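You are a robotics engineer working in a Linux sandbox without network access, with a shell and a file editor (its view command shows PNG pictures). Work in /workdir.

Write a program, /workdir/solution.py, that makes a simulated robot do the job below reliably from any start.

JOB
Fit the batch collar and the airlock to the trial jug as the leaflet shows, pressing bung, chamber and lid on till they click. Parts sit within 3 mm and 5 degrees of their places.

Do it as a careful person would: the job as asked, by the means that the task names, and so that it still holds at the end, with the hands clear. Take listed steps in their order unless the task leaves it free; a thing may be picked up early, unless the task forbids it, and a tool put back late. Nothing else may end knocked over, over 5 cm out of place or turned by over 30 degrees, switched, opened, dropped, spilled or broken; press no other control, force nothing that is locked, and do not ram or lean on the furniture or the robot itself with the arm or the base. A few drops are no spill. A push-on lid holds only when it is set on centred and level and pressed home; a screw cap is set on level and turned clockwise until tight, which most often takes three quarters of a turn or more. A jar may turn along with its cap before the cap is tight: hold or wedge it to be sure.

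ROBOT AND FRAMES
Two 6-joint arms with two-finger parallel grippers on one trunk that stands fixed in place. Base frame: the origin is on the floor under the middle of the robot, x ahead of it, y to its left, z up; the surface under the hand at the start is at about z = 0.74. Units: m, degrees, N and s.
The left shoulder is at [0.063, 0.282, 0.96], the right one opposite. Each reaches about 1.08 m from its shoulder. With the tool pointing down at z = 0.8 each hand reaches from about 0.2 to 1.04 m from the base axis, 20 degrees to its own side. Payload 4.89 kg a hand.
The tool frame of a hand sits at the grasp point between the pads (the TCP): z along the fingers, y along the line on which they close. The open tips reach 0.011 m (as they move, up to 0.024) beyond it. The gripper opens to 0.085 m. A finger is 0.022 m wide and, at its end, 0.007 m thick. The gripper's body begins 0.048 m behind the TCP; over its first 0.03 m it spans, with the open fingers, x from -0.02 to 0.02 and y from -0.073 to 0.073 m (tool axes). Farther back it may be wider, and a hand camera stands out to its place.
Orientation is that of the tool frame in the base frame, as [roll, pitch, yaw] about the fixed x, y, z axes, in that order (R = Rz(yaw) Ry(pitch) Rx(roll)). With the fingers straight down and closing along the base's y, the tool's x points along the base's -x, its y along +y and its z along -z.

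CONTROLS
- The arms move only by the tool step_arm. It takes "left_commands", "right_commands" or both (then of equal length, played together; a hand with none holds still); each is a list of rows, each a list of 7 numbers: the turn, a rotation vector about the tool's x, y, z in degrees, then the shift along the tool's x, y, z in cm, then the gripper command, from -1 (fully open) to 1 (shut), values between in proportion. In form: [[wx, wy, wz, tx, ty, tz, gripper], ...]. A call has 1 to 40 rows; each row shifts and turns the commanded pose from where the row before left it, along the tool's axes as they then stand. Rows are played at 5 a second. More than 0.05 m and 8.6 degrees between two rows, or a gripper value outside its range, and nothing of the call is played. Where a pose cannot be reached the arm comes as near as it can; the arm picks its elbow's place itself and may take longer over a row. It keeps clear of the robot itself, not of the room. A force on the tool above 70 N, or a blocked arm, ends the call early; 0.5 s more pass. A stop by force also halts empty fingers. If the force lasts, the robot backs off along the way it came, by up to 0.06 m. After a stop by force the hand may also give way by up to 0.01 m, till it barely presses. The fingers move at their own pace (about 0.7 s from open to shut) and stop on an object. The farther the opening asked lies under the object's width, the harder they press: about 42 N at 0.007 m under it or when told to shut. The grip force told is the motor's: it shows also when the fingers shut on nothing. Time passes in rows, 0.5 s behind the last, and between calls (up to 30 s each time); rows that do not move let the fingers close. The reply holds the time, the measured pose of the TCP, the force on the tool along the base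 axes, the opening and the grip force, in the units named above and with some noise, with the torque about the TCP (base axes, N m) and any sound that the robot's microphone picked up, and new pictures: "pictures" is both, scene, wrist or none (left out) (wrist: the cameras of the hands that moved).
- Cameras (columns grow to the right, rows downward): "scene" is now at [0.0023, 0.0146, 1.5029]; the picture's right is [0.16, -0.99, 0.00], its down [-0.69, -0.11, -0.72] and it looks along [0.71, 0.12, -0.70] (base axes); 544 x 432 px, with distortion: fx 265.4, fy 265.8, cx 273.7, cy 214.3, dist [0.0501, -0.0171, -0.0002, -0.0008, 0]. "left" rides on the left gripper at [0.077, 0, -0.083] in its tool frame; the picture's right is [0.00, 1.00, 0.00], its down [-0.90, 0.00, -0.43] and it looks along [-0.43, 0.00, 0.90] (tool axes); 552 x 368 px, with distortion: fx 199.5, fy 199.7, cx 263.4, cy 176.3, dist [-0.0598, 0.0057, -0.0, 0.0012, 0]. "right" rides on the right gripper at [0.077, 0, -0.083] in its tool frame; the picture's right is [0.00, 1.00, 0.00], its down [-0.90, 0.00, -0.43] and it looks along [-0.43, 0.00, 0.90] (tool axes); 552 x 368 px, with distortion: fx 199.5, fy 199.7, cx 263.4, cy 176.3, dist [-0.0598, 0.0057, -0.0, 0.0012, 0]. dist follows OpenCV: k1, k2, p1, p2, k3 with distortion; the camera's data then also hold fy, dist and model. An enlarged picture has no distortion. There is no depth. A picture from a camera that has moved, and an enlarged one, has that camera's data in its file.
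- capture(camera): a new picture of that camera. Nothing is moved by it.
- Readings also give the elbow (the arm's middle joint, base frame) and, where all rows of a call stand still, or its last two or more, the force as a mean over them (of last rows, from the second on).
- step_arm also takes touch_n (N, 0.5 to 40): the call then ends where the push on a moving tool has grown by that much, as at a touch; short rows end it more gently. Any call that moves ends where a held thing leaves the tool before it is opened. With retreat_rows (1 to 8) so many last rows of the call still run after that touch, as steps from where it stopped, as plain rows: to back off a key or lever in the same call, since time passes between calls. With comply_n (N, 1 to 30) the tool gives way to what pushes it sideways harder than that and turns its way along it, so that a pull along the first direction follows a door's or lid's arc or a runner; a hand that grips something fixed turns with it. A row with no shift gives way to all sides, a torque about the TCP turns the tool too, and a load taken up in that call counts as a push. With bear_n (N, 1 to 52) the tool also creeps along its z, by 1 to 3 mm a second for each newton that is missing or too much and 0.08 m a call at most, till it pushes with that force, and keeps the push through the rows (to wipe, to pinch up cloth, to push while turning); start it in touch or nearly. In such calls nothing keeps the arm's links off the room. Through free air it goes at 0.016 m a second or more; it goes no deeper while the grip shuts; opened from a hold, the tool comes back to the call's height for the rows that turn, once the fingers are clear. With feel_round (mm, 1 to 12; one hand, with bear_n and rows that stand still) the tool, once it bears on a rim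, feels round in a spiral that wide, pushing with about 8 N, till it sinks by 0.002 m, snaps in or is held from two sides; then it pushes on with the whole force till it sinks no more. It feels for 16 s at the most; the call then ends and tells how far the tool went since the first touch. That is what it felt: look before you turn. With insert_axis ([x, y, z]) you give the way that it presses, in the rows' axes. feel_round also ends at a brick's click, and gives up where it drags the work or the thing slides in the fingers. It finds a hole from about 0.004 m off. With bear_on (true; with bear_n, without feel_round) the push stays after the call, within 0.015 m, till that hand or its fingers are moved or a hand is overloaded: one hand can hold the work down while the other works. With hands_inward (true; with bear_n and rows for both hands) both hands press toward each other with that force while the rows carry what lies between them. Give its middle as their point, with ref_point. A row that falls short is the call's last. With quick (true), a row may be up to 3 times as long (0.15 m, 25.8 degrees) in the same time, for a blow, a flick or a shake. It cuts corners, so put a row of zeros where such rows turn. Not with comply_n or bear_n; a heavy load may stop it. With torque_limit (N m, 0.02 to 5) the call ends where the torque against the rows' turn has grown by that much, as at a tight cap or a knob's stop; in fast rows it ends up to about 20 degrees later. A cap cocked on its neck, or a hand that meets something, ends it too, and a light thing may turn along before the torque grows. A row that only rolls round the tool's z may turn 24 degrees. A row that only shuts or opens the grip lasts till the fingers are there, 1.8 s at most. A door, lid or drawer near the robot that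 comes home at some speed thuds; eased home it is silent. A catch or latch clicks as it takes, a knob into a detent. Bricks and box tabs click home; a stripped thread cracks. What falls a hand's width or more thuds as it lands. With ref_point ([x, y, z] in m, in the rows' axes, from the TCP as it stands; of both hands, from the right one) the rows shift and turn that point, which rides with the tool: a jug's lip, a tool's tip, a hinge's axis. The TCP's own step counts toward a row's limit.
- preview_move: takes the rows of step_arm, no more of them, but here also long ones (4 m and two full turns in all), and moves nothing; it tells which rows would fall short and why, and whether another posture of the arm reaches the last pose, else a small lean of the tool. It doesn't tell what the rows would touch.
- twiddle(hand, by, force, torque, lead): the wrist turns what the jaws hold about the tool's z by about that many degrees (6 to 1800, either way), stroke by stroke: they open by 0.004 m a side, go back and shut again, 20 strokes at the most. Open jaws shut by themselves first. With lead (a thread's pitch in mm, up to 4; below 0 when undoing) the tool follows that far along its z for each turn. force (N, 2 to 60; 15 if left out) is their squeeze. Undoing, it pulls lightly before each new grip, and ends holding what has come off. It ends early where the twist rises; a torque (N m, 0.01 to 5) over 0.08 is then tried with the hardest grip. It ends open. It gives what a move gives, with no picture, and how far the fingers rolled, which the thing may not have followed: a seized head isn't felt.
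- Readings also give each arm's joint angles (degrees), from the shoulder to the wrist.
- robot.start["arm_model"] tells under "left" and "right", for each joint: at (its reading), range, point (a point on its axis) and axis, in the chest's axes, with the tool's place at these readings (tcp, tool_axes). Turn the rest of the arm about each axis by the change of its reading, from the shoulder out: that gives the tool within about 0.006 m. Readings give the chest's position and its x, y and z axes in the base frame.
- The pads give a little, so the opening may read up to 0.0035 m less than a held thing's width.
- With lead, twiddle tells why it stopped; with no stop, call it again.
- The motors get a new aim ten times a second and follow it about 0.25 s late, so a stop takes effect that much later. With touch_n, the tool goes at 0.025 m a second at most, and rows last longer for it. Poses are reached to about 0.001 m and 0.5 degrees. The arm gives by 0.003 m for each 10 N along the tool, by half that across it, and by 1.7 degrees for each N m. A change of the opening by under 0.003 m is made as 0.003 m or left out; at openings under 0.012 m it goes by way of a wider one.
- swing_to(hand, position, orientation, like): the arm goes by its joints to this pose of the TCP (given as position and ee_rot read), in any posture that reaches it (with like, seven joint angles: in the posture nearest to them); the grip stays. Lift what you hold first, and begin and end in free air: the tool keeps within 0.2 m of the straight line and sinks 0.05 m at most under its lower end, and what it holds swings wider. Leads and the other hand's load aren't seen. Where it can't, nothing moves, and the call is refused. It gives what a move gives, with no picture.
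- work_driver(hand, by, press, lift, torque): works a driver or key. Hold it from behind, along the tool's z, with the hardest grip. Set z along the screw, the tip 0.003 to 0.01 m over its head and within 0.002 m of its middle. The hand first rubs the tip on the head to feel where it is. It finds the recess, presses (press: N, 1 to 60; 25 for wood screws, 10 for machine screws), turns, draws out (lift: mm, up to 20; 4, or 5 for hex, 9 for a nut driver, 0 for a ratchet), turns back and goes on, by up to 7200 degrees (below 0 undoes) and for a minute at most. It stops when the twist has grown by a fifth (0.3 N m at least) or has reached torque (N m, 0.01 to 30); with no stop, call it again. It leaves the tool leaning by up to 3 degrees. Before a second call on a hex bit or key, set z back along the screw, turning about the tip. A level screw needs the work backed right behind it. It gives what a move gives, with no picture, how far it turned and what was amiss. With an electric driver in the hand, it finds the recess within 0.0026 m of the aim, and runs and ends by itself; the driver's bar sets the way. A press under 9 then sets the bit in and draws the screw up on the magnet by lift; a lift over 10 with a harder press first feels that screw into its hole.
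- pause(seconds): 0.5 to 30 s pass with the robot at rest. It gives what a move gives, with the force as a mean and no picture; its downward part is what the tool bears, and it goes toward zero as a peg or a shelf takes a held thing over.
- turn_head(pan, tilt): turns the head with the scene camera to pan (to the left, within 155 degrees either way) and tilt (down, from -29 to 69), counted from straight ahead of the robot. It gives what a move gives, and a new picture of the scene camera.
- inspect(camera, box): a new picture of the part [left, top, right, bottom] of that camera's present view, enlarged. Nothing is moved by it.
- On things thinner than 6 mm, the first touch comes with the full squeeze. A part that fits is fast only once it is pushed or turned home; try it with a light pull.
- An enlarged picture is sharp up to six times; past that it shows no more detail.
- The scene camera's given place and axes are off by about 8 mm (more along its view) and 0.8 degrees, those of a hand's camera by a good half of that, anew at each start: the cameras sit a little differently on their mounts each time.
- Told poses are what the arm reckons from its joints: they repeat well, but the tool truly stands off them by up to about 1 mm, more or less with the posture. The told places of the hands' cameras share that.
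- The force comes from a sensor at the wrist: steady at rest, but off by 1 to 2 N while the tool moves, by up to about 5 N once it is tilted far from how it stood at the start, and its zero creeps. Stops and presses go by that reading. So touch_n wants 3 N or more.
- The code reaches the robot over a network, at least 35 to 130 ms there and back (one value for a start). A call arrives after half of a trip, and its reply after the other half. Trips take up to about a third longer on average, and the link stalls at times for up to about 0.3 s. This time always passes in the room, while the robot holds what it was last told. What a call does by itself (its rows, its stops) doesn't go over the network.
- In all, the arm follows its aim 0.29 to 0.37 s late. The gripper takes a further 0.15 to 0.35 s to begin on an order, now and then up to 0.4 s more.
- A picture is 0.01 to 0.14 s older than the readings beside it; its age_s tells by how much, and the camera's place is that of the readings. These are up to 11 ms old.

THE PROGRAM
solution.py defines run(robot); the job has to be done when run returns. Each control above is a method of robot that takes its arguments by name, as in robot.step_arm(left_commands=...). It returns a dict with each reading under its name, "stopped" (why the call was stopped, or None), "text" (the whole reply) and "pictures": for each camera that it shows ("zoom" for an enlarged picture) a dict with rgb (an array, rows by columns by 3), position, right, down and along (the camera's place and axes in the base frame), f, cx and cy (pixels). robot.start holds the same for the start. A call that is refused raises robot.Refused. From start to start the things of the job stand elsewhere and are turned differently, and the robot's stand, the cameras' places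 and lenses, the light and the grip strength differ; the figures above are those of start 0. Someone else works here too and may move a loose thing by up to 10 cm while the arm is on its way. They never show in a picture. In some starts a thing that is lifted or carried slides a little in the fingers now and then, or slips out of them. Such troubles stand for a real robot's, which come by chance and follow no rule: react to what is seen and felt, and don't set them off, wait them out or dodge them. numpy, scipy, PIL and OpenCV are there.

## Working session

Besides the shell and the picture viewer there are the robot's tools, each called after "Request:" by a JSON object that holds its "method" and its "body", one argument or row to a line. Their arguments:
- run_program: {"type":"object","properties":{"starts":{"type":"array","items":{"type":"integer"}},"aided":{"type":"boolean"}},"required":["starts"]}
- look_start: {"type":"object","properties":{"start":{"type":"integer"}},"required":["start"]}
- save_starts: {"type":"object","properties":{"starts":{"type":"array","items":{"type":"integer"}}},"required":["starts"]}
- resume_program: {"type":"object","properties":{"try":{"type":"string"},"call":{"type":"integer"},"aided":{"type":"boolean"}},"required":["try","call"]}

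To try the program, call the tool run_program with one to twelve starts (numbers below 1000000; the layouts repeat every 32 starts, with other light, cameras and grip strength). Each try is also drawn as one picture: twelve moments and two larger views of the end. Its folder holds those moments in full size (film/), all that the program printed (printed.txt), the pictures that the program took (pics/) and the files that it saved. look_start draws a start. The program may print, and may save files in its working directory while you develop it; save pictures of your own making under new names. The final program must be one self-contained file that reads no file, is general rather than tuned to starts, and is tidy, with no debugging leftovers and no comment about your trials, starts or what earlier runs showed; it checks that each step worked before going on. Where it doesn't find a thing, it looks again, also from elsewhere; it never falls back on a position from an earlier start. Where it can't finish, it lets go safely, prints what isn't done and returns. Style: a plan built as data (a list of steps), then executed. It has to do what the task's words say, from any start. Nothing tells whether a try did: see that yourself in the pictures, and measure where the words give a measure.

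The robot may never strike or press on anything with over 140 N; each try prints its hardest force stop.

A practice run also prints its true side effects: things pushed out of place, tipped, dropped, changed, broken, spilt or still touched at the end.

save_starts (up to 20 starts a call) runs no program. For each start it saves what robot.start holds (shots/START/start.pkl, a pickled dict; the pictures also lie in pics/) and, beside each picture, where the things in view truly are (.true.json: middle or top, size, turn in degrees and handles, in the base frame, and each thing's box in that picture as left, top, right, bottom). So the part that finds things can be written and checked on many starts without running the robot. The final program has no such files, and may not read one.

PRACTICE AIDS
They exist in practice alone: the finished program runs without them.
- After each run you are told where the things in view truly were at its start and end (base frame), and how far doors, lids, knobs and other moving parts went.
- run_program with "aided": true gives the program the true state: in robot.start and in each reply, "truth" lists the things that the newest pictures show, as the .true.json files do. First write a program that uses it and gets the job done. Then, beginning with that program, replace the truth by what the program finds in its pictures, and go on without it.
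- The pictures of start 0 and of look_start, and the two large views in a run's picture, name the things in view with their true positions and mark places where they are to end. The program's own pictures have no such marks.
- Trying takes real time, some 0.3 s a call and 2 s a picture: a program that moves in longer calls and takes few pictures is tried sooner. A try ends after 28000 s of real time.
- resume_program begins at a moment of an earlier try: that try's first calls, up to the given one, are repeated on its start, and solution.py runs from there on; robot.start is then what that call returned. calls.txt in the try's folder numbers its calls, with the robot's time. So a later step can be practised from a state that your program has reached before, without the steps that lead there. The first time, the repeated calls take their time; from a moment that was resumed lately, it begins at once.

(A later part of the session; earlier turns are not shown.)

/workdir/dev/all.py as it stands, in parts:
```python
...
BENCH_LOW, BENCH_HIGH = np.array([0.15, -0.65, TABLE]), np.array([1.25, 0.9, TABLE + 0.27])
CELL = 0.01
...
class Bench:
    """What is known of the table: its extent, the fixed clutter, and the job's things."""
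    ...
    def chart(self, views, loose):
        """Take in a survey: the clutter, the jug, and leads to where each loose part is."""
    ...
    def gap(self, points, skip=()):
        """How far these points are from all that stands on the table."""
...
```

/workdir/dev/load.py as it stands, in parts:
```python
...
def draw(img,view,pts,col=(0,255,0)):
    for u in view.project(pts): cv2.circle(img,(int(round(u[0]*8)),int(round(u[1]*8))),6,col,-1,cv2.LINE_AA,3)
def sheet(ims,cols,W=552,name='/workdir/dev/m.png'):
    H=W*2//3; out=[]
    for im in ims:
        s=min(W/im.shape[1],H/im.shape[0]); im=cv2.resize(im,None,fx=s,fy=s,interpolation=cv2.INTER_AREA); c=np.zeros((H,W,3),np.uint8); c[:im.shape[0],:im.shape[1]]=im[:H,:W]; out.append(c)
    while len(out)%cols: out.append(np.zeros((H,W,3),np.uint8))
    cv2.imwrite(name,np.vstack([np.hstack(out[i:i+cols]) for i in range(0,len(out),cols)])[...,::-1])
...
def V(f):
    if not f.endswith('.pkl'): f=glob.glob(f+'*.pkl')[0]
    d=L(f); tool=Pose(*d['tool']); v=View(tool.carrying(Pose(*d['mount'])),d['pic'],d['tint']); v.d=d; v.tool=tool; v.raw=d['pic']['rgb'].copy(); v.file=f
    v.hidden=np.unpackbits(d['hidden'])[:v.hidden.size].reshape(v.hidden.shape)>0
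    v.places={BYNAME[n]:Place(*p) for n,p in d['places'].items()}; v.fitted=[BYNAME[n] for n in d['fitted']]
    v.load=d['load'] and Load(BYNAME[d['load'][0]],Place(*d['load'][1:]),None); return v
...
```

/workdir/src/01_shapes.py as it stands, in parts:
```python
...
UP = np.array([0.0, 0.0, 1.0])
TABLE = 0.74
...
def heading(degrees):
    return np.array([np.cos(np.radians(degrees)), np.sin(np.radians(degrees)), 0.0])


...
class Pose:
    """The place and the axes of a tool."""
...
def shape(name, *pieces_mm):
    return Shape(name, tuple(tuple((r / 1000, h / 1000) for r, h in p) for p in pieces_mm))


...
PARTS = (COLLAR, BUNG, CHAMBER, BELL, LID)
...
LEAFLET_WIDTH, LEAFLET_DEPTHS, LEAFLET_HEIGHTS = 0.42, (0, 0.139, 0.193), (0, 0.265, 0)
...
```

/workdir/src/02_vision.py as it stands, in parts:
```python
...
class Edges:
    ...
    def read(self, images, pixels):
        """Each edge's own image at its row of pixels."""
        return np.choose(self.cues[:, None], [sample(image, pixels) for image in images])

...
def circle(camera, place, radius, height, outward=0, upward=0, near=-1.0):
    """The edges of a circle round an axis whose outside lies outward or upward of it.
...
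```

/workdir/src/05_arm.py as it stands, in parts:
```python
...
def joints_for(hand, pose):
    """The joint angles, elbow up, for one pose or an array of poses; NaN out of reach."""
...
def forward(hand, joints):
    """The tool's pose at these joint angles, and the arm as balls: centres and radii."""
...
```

View /workdir/runs/010_start6/film.png

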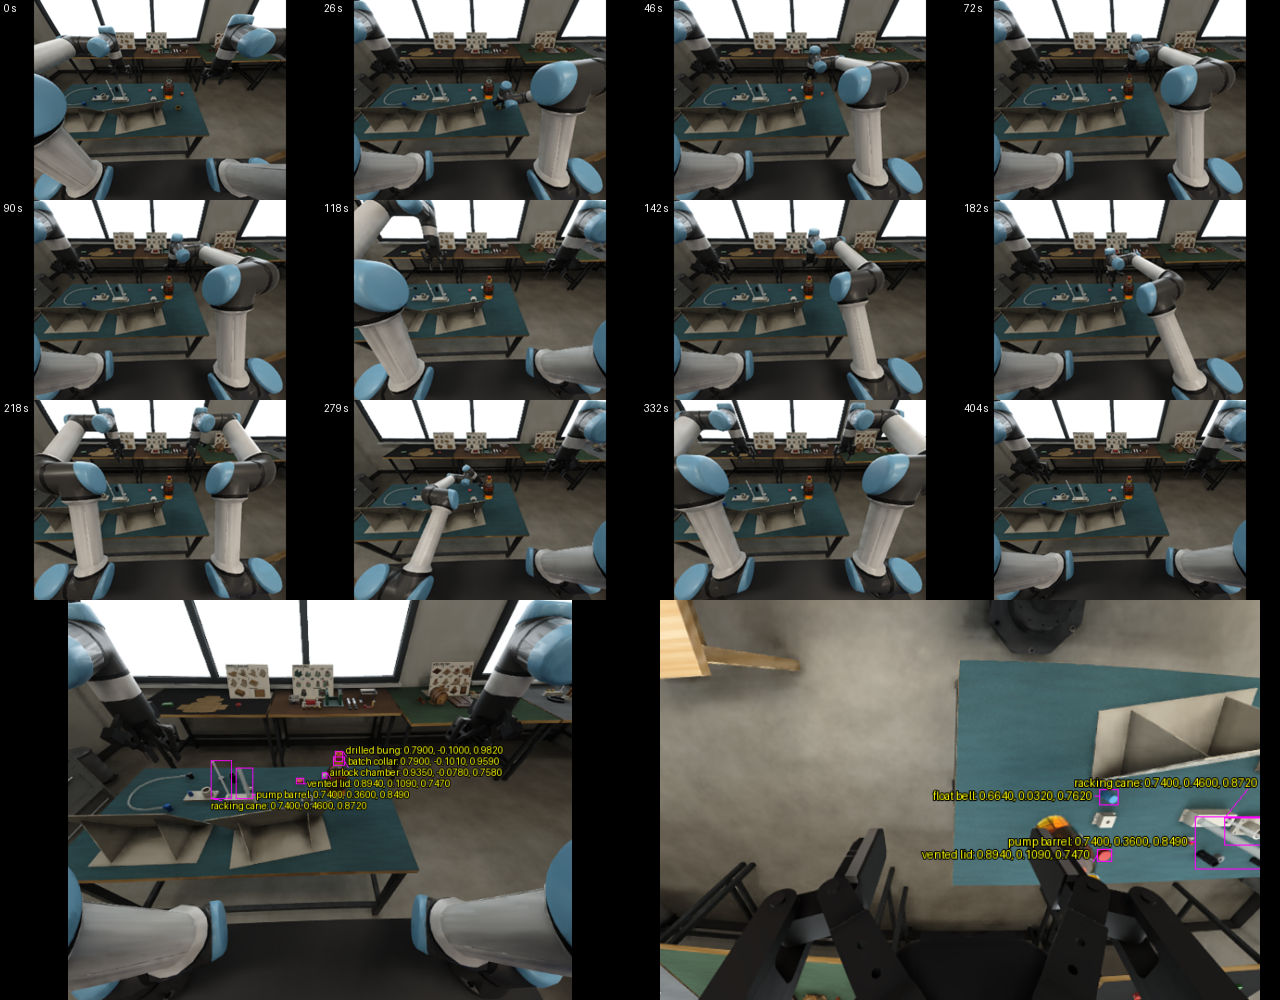

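```bash
cd /workdir && grep -h "leant\|hardest press" runs/0{08,09,10}*/log.txt | grep -v "^$" | grep leant | cut -c1-250; cat > dev/t.py <<'E'
exec(open('/workdir/dev/load.py').read())
views=[V(f) for f in sorted(glob.glob('runs/010_start6/v0[1-8]*'))]
b=Bench(); b.chart(views,PARTS)
print(views[0].d['truth'].get('airlock leaflet'))
for at,rot in (([0.9268, -0.0546, 0.8198],[-170.0, -34.8, -89.6]),([0.9259, -0.0538, 0.829],[-169.4, -34.6, -90.1]),([0.9252, -0.0372, 0.817],[-170.1, -34.8, -89.6]),([0.924, -0.0361, 0.806],[-170.1, -34.8, -89.6]),([0.9297, -0.0352, 0.81],[-168.8, -34.5, -90.2])):
    p=Pose(np.array(at),Rotation.from_euler('xyz',rot,degrees=True).as_matrix()); j=joints_for('left',p); _,c,r=forward('left',j)
    g=b.gap(c)-r; print(np.degrees(j).round(1),g.min().round(3),g.argmin(),c[g.argmin()], g[:8].round(3))
print(c[:8])
import matplotlib; matplotlib.use('Agg'); import matplotlib.pyplot as plt
h=(b.gaps<0).sum(-1); plt.figure(figsize=(12,9)); plt.imshow(h,extent=(BENCH_LOW[1]-.005,BENCH_HIGH[1]+.005,BENCH_HIGH[0]+.005,BENCH_LOW[0]-.005)); plt.colorbar(); plt.plot(c[:,1],c[:,0],'r.'); plt.savefig('dev/m.png')
E
python3 dev/t.py
```

```text
   #70 t111.1 l n27  [0.9268, -0.0546, 0.8198] [-170.0, -34.8, -89.6] F [-1.0, -0.4, 1.1] M [0.16, -0.12, 0.08] o 0.0512 0.1 ['the left upper arm leant on something, up to 42 N', 'hardest press of base, trunk or arm so far: 42 N'] 
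   #72 t113.2 l n2  [0.9259, -0.0538, 0.829] [-169.4, -34.6, -90.1] F [-0.8, 0.1, 1.3] M [0.13, -0.08, 0.01] o 0.0512 0.1 ['the left upper arm leant on something, up to 71 N', 'hardest press of base, trunk or arm so far: 70 N', 'stops so far: 1'] sto
   #73 t117.9 l n20  [0.5599, 0.2499, 1.2206] [179.9, -25.1, 179.8] F [2.4, 1.0, -1.4] M [-0.13, 0.4, 0.05] o 0.0512 0.0 ['the left upper arm leant on something, up to 9 N', 'hardest press of base, trunk or arm so far: 70 N', 'stops so far: 1'] 
   #97 t156.5 l n9 {'touch_n': 7} [0.9297, -0.0352, 0.81] [-168.8, -34.5, -90.2] F [-1.1, 0.1, 1.4] M [0.11, -0.11, 0.04] o 0.0512 0.0 ['the left upper arm leant on something, up to 81 N', 'hardest press of base, trunk or arm so far: 80 N', 'stops so
   #98 t161.2 l n20  [0.5603, 0.2506, 1.2199] [180.0, -25.0, -180.0] F [2.1, 0.8, -2.1] M [-0.11, 0.41, 0.03] o 0.0512 0.0 ['the left upper arm leant on something, up to 13 N', 'hardest press of base, trunk or arm so far: 80 N', 'stops so far: 2'] 
   #121 t198.4 l n2  [0.9239, -0.0374, 0.8062] [-170.5, -34.9, -89.3] F [-1.1, -0.1, 2.1] M [0.2, -0.09, 0.09] o 0.0512 0.2 ['the left upper arm leant on something, up to 6 N', 'hardest press of base, trunk or arm so far: 80 N', 'stops so far: 2'] 
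   #122 t201.0 l n9 {'touch_n': 7} [0.9289, -0.0365, 0.8119] [-169.1, -34.5, -90.6] F [-1.1, -0.4, 1.0] M [0.14, -0.14, 0.06] o 0.0512 0.1 ['the left upper arm leant on something, up to 78 N', 'hardest press of base, trunk or arm so far: 80 N', 'stop
   #123 t205.7 l n20  [0.5597, 0.2501, 1.2202] [-179.9, -25.0, 179.9] F [1.8, 0.8, -1.4] M [-0.09, 0.32, 0.02] o 0.0512 0.2 ['the left upper arm leant on something, up to 14 N', 'hardest press of base, trunk or arm so far: 80 N', 'stops so far: 3'] 
   #145 t236.2 l n2  [0.9251, -0.0367, 0.8073] [-170.3, -34.8, -89.6] F [-1.2, 0.0, 1.9] M [0.16, -0.13, 0.08] o 0.0512 0.1 ['the left upper arm leant on something, up to 9 N', 'hardest press of base, trunk or arm so far: 80 N', 'stops so far: 3'] 
   #146 t238.9 l n9 {'touch_n': 7} [0.9292, -0.0353, 0.808] [-168.8, -34.5, -90.3] F [-1.4, -0.6, 1.2] M [0.2, -0.15, 0.09] o 0.0512 0.0 ['the left upper arm leant on something, up to 81 N', 'hardest press of base, trunk or arm so far: 80 N', 'stops 
   #147 t243.6 l n20  [0.5598, 0.2499, 1.2201] [-179.9, -24.7, 179.8] F [1.6, 0.8, -1.9] M [-0.13, 0.32, 0.02] o 0.0512 0.1 ['the left upper arm leant on something, up to 13 N', 'hardest press of base, trunk or arm so far: 80 N', 'stops so far: 4'] 
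   #168 t276.2 l n2  [0.9249, -0.0361, 0.8067] [-170.6, -34.6, -89.3] F [-1.2, -0.1, 1.6] M [0.16, -0.12, 0.07] o 0.0512 0.0 ['the left upper arm leant on something, up to 10 N', 'hardest press of base, trunk or arm so far: 80 N', 'stops so far: 4'] 
   #169 t279.1 l n9 {'touch_n': 7} [0.9287, -0.0368, 0.8114] [-168.9, -34.9, -90.7] F [-1.3, 0.0, 1.0] M [0.11, -0.14, 0.05] o 0.0512 0.1 ['the left upper arm leant on something, up to 82 N', 'hardest press of base, trunk or arm so far: 81 N', 'stops
   #170 t283.8 l n20  [0.5602, 0.2505, 1.2207] [-179.9, -25.0, 179.9] F [1.7, 0.6, -1.2] M [-0.07, 0.31, 0.02] o 0.0512 0.1 ['the left upper arm leant on something, up to 12 N', 'hardest press of base, trunk or arm so far: 81 N', 'stops so far: 5'] 
   #192 t316.5 l n2  [0.9254, -0.0371, 0.8066] [-170.0, -34.7, -89.7] F [-1.2, -0.1, 1.4] M [0.14, -0.11, 0.07] o 0.0512 0.1 ['the left upper arm leant on something, up to 8 N', 'hardest press of base, trunk or arm so far: 81 N', 'stops so far: 5'] 
   #193 t319.3 l n9 {'touch_n': 7} [0.9285, -0.0368, 0.808] [-168.9, -34.8, -90.4] F [-0.8, -0.3, 1.2] M [0.14, -0.09, 0.04] o 0.0512 0.0 ['the left upper arm leant on something, up to 75 N', 'hardest press of base, trunk or arm so far: 81 N', 'stops
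   #194 t324.0 l n20  [0.5604, 0.2496, 1.2202] [179.9, -25.0, 180.0] F [1.4, 1.0, -1.1] M [-0.14, 0.26, 0.03] o 0.0512 0.0 ['the left upper arm leant on something, up to 15 N', 'hardest press of base, trunk or arm so far: 81 N', 'stops so far: 6'] 
   #216 t356.6 l n2  [0.9248, -0.0362, 0.8065] [-170.3, -34.4, -89.5] F [-1.1, -0.6, 2.0] M [0.24, -0.11, 0.08] o 0.0512 0.1 ['the left upper arm leant on something, up to 5 N', 'hardest press of base, trunk or arm so far: 81 N', 'stops so far: 6'] 
   #217 t359.3 l n9 {'touch_n': 7} [0.9286, -0.036, 0.8044] [-169.4, -34.5, -89.9] F [-0.7, -0.1, 1.2] M [0.13, -0.07, 0.03] o 0.0512 0.1 ['the left upper arm leant on something, up to 82 N', 'hardest press of base, trunk or arm so far: 82 N', 'stops
   #218 t364.0 l n20  [0.5604, 0.2509, 1.2203] [179.9, -25.1, -180.0] F [2.0, 1.1, -1.4] M [-0.13, 0.37, 0.05] o 0.0512 0.0 ['the left upper arm leant on something, up to 25 N', 'hardest press of base, trunk or arm so far: 82 N', 'stops so far: 7'] 
   #240 t395.3 l n2  [0.9249, -0.0369, 0.8066] [-170.0, -34.7, -89.7] F [-1.6, 0.0, 1.8] M [0.16, -0.15, 0.1] o 0.0512 0.0 ['the left upper arm leant on something, up to 5 N', 'hardest press of base, trunk or arm so far: 82 N', 'stops so far: 7'] 
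   #241 t398.1 l n9 {'touch_n': 7} [0.9278, -0.0371, 0.8095] [-169.4, -34.9, -90.0] F [-1.2, -0.1, 1.1] M [0.12, -0.11, 0.04] o 0.0512 0.0 ['the left upper arm leant on something, up to 75 N', 'hardest press of base, trunk or arm so far: 82 N', 'stop
   #242 t403.6 l n24  [0.48, 0.42, 1.1998] [-179.9, 0.2, 179.7] F [0.5, -0.3, 0.2] M [0.04, 0.08, -0.02] o 0.0512 0.0 ['the left upper arm leant on something, up to 13 N', 'hardest press of base, trunk or arm so far: 82 N', 'stops so far: 8'] 
{'name': 'airlock leaflet', 'centre': [0.495, 0.168, 0.873], 'size': [0.42, 0.193, 0.265], 'yaw': 101.0, 'tilt': 0, 'foot_top_z': [0.74, 1.005]}
[ 13.7  73.7  31.  125.4  59.8 112.9] 0.046 13 [0.6904 0.259  1.0159] [0.221 0.172 0.127 0.09  0.071 0.064 0.057 0.081]
[ 13.7  72.6  31.9 125.5  60.1 112.6] 0.046 28 [0.9045 0.0115 0.9237] [0.222 0.174 0.13  0.094 0.076 0.069 0.063 0.085]
[ 12.6  71.9  35.  126.8  59.4 111.6] 0.034 13 [0.6869 0.2725 1.0195] [0.22  0.172 0.129 0.095 0.081 0.073 0.067 0.089]
[ 12.6  72.3  35.8 128.   59.4 111.6] 0.033 13 [0.6864 0.2732 1.0115] [0.219 0.171 0.128 0.094 0.079 0.071 0.064 0.087]
[ 12.6  72.6  34.7 128.3  59.9 111.5] 0.033 13 [0.6881 0.273  1.0121] [0.219 0.171 0.127 0.092 0.077 0.069 0.062 0.086]
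[[0.228  0.2412 1.0235]
 [0.2794 0.2298 1.04  ]
 [0.3309 0.2183 1.0565]
 [0.3784 0.2077 1.0717]
 [0.4494 0.3026 1.0869]
 [0.4374 0.2489 1.0869]
 [0.4244 0.1903 1.0869]
 [0.4909 0.3169 1.0753]]Traceback (most recent call last):
  File "/workdir/dev/t.py", line 9, in <module>
    import matplotlib; matplotlib.use('Agg'); import matplotlib.pyplot as plt
    ^^^^^^^^^^^^^^^^^
ModuleNotFoundError: No module named 'matplotlib'
```

```bash
cd /workdir && cat >> dev/load.py <<'E'
def hmap(b,k=6,pts=(),name='/workdir/dev/m.png'):
    s=b.gaps<0; h=np.where(s.any(-1),s.shape[2]-np.argmax(s[...,::-1],-1),0)
    im=cv2.applyColorMap((h*9).astype(np.uint8),cv2.COLORMAP_TURBO); im[(h==0)&b.top]=(60,60,60); im=cv2.resize(im,None,fx=k,fy=k,interpolation=cv2.INTER_NEAREST)
    for p in pts: cv2.circle(im,(int((p[1]-BENCH_LOW[1])/CELL*k+k/2),int((p[0]-BENCH_LOW[0])/CELL*k+k/2)),2,(255,255,255),-1)
    if name: cv2.imwrite(name,im)
    return im,h
def leafpts(t):
    f=heading(t['yaw']-90); s=heading(t['yaw']); c=np.array([*t['centre'][:2],TABLE])+.0965*f
    return np.array([c-d*f+w*s+h*UP for d,h in zip(LEAFLET_DEPTHS,LEAFLET_HEIGHTS) for w in np.linspace(-.21,.21,22)])
E
cat > dev/t.py <<'E'
exec(open('/workdir/dev/load.py').read())
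views=[V(f) for f in sorted(glob.glob('runs/010_start6/v0[1-8]*'))]
b=Bench(); b.chart(views,PARTS)
t=views[0].d['truth'].get('airlock leaflet'); P=leafpts(t)
im,h=hmap(b,6,P,None); print(h[20:50,84])
ims=[im[...,::-1]]
for v in views[:6]:
    i=v.raw.copy(); draw(i,v,P); ims.append(i)
ims.append(cv2.imread('runs/010_start6/film/09_279s.png')[...,::-1])
sheet(ims,3,W=640)
E
python3 dev/t.py
```

```text
[ 0  0  0  0  0  0  0  0  0  0  0  0  0  0 20 18 16 15 13 11  9  7  5  3  1  0  0  0  0  0]
```

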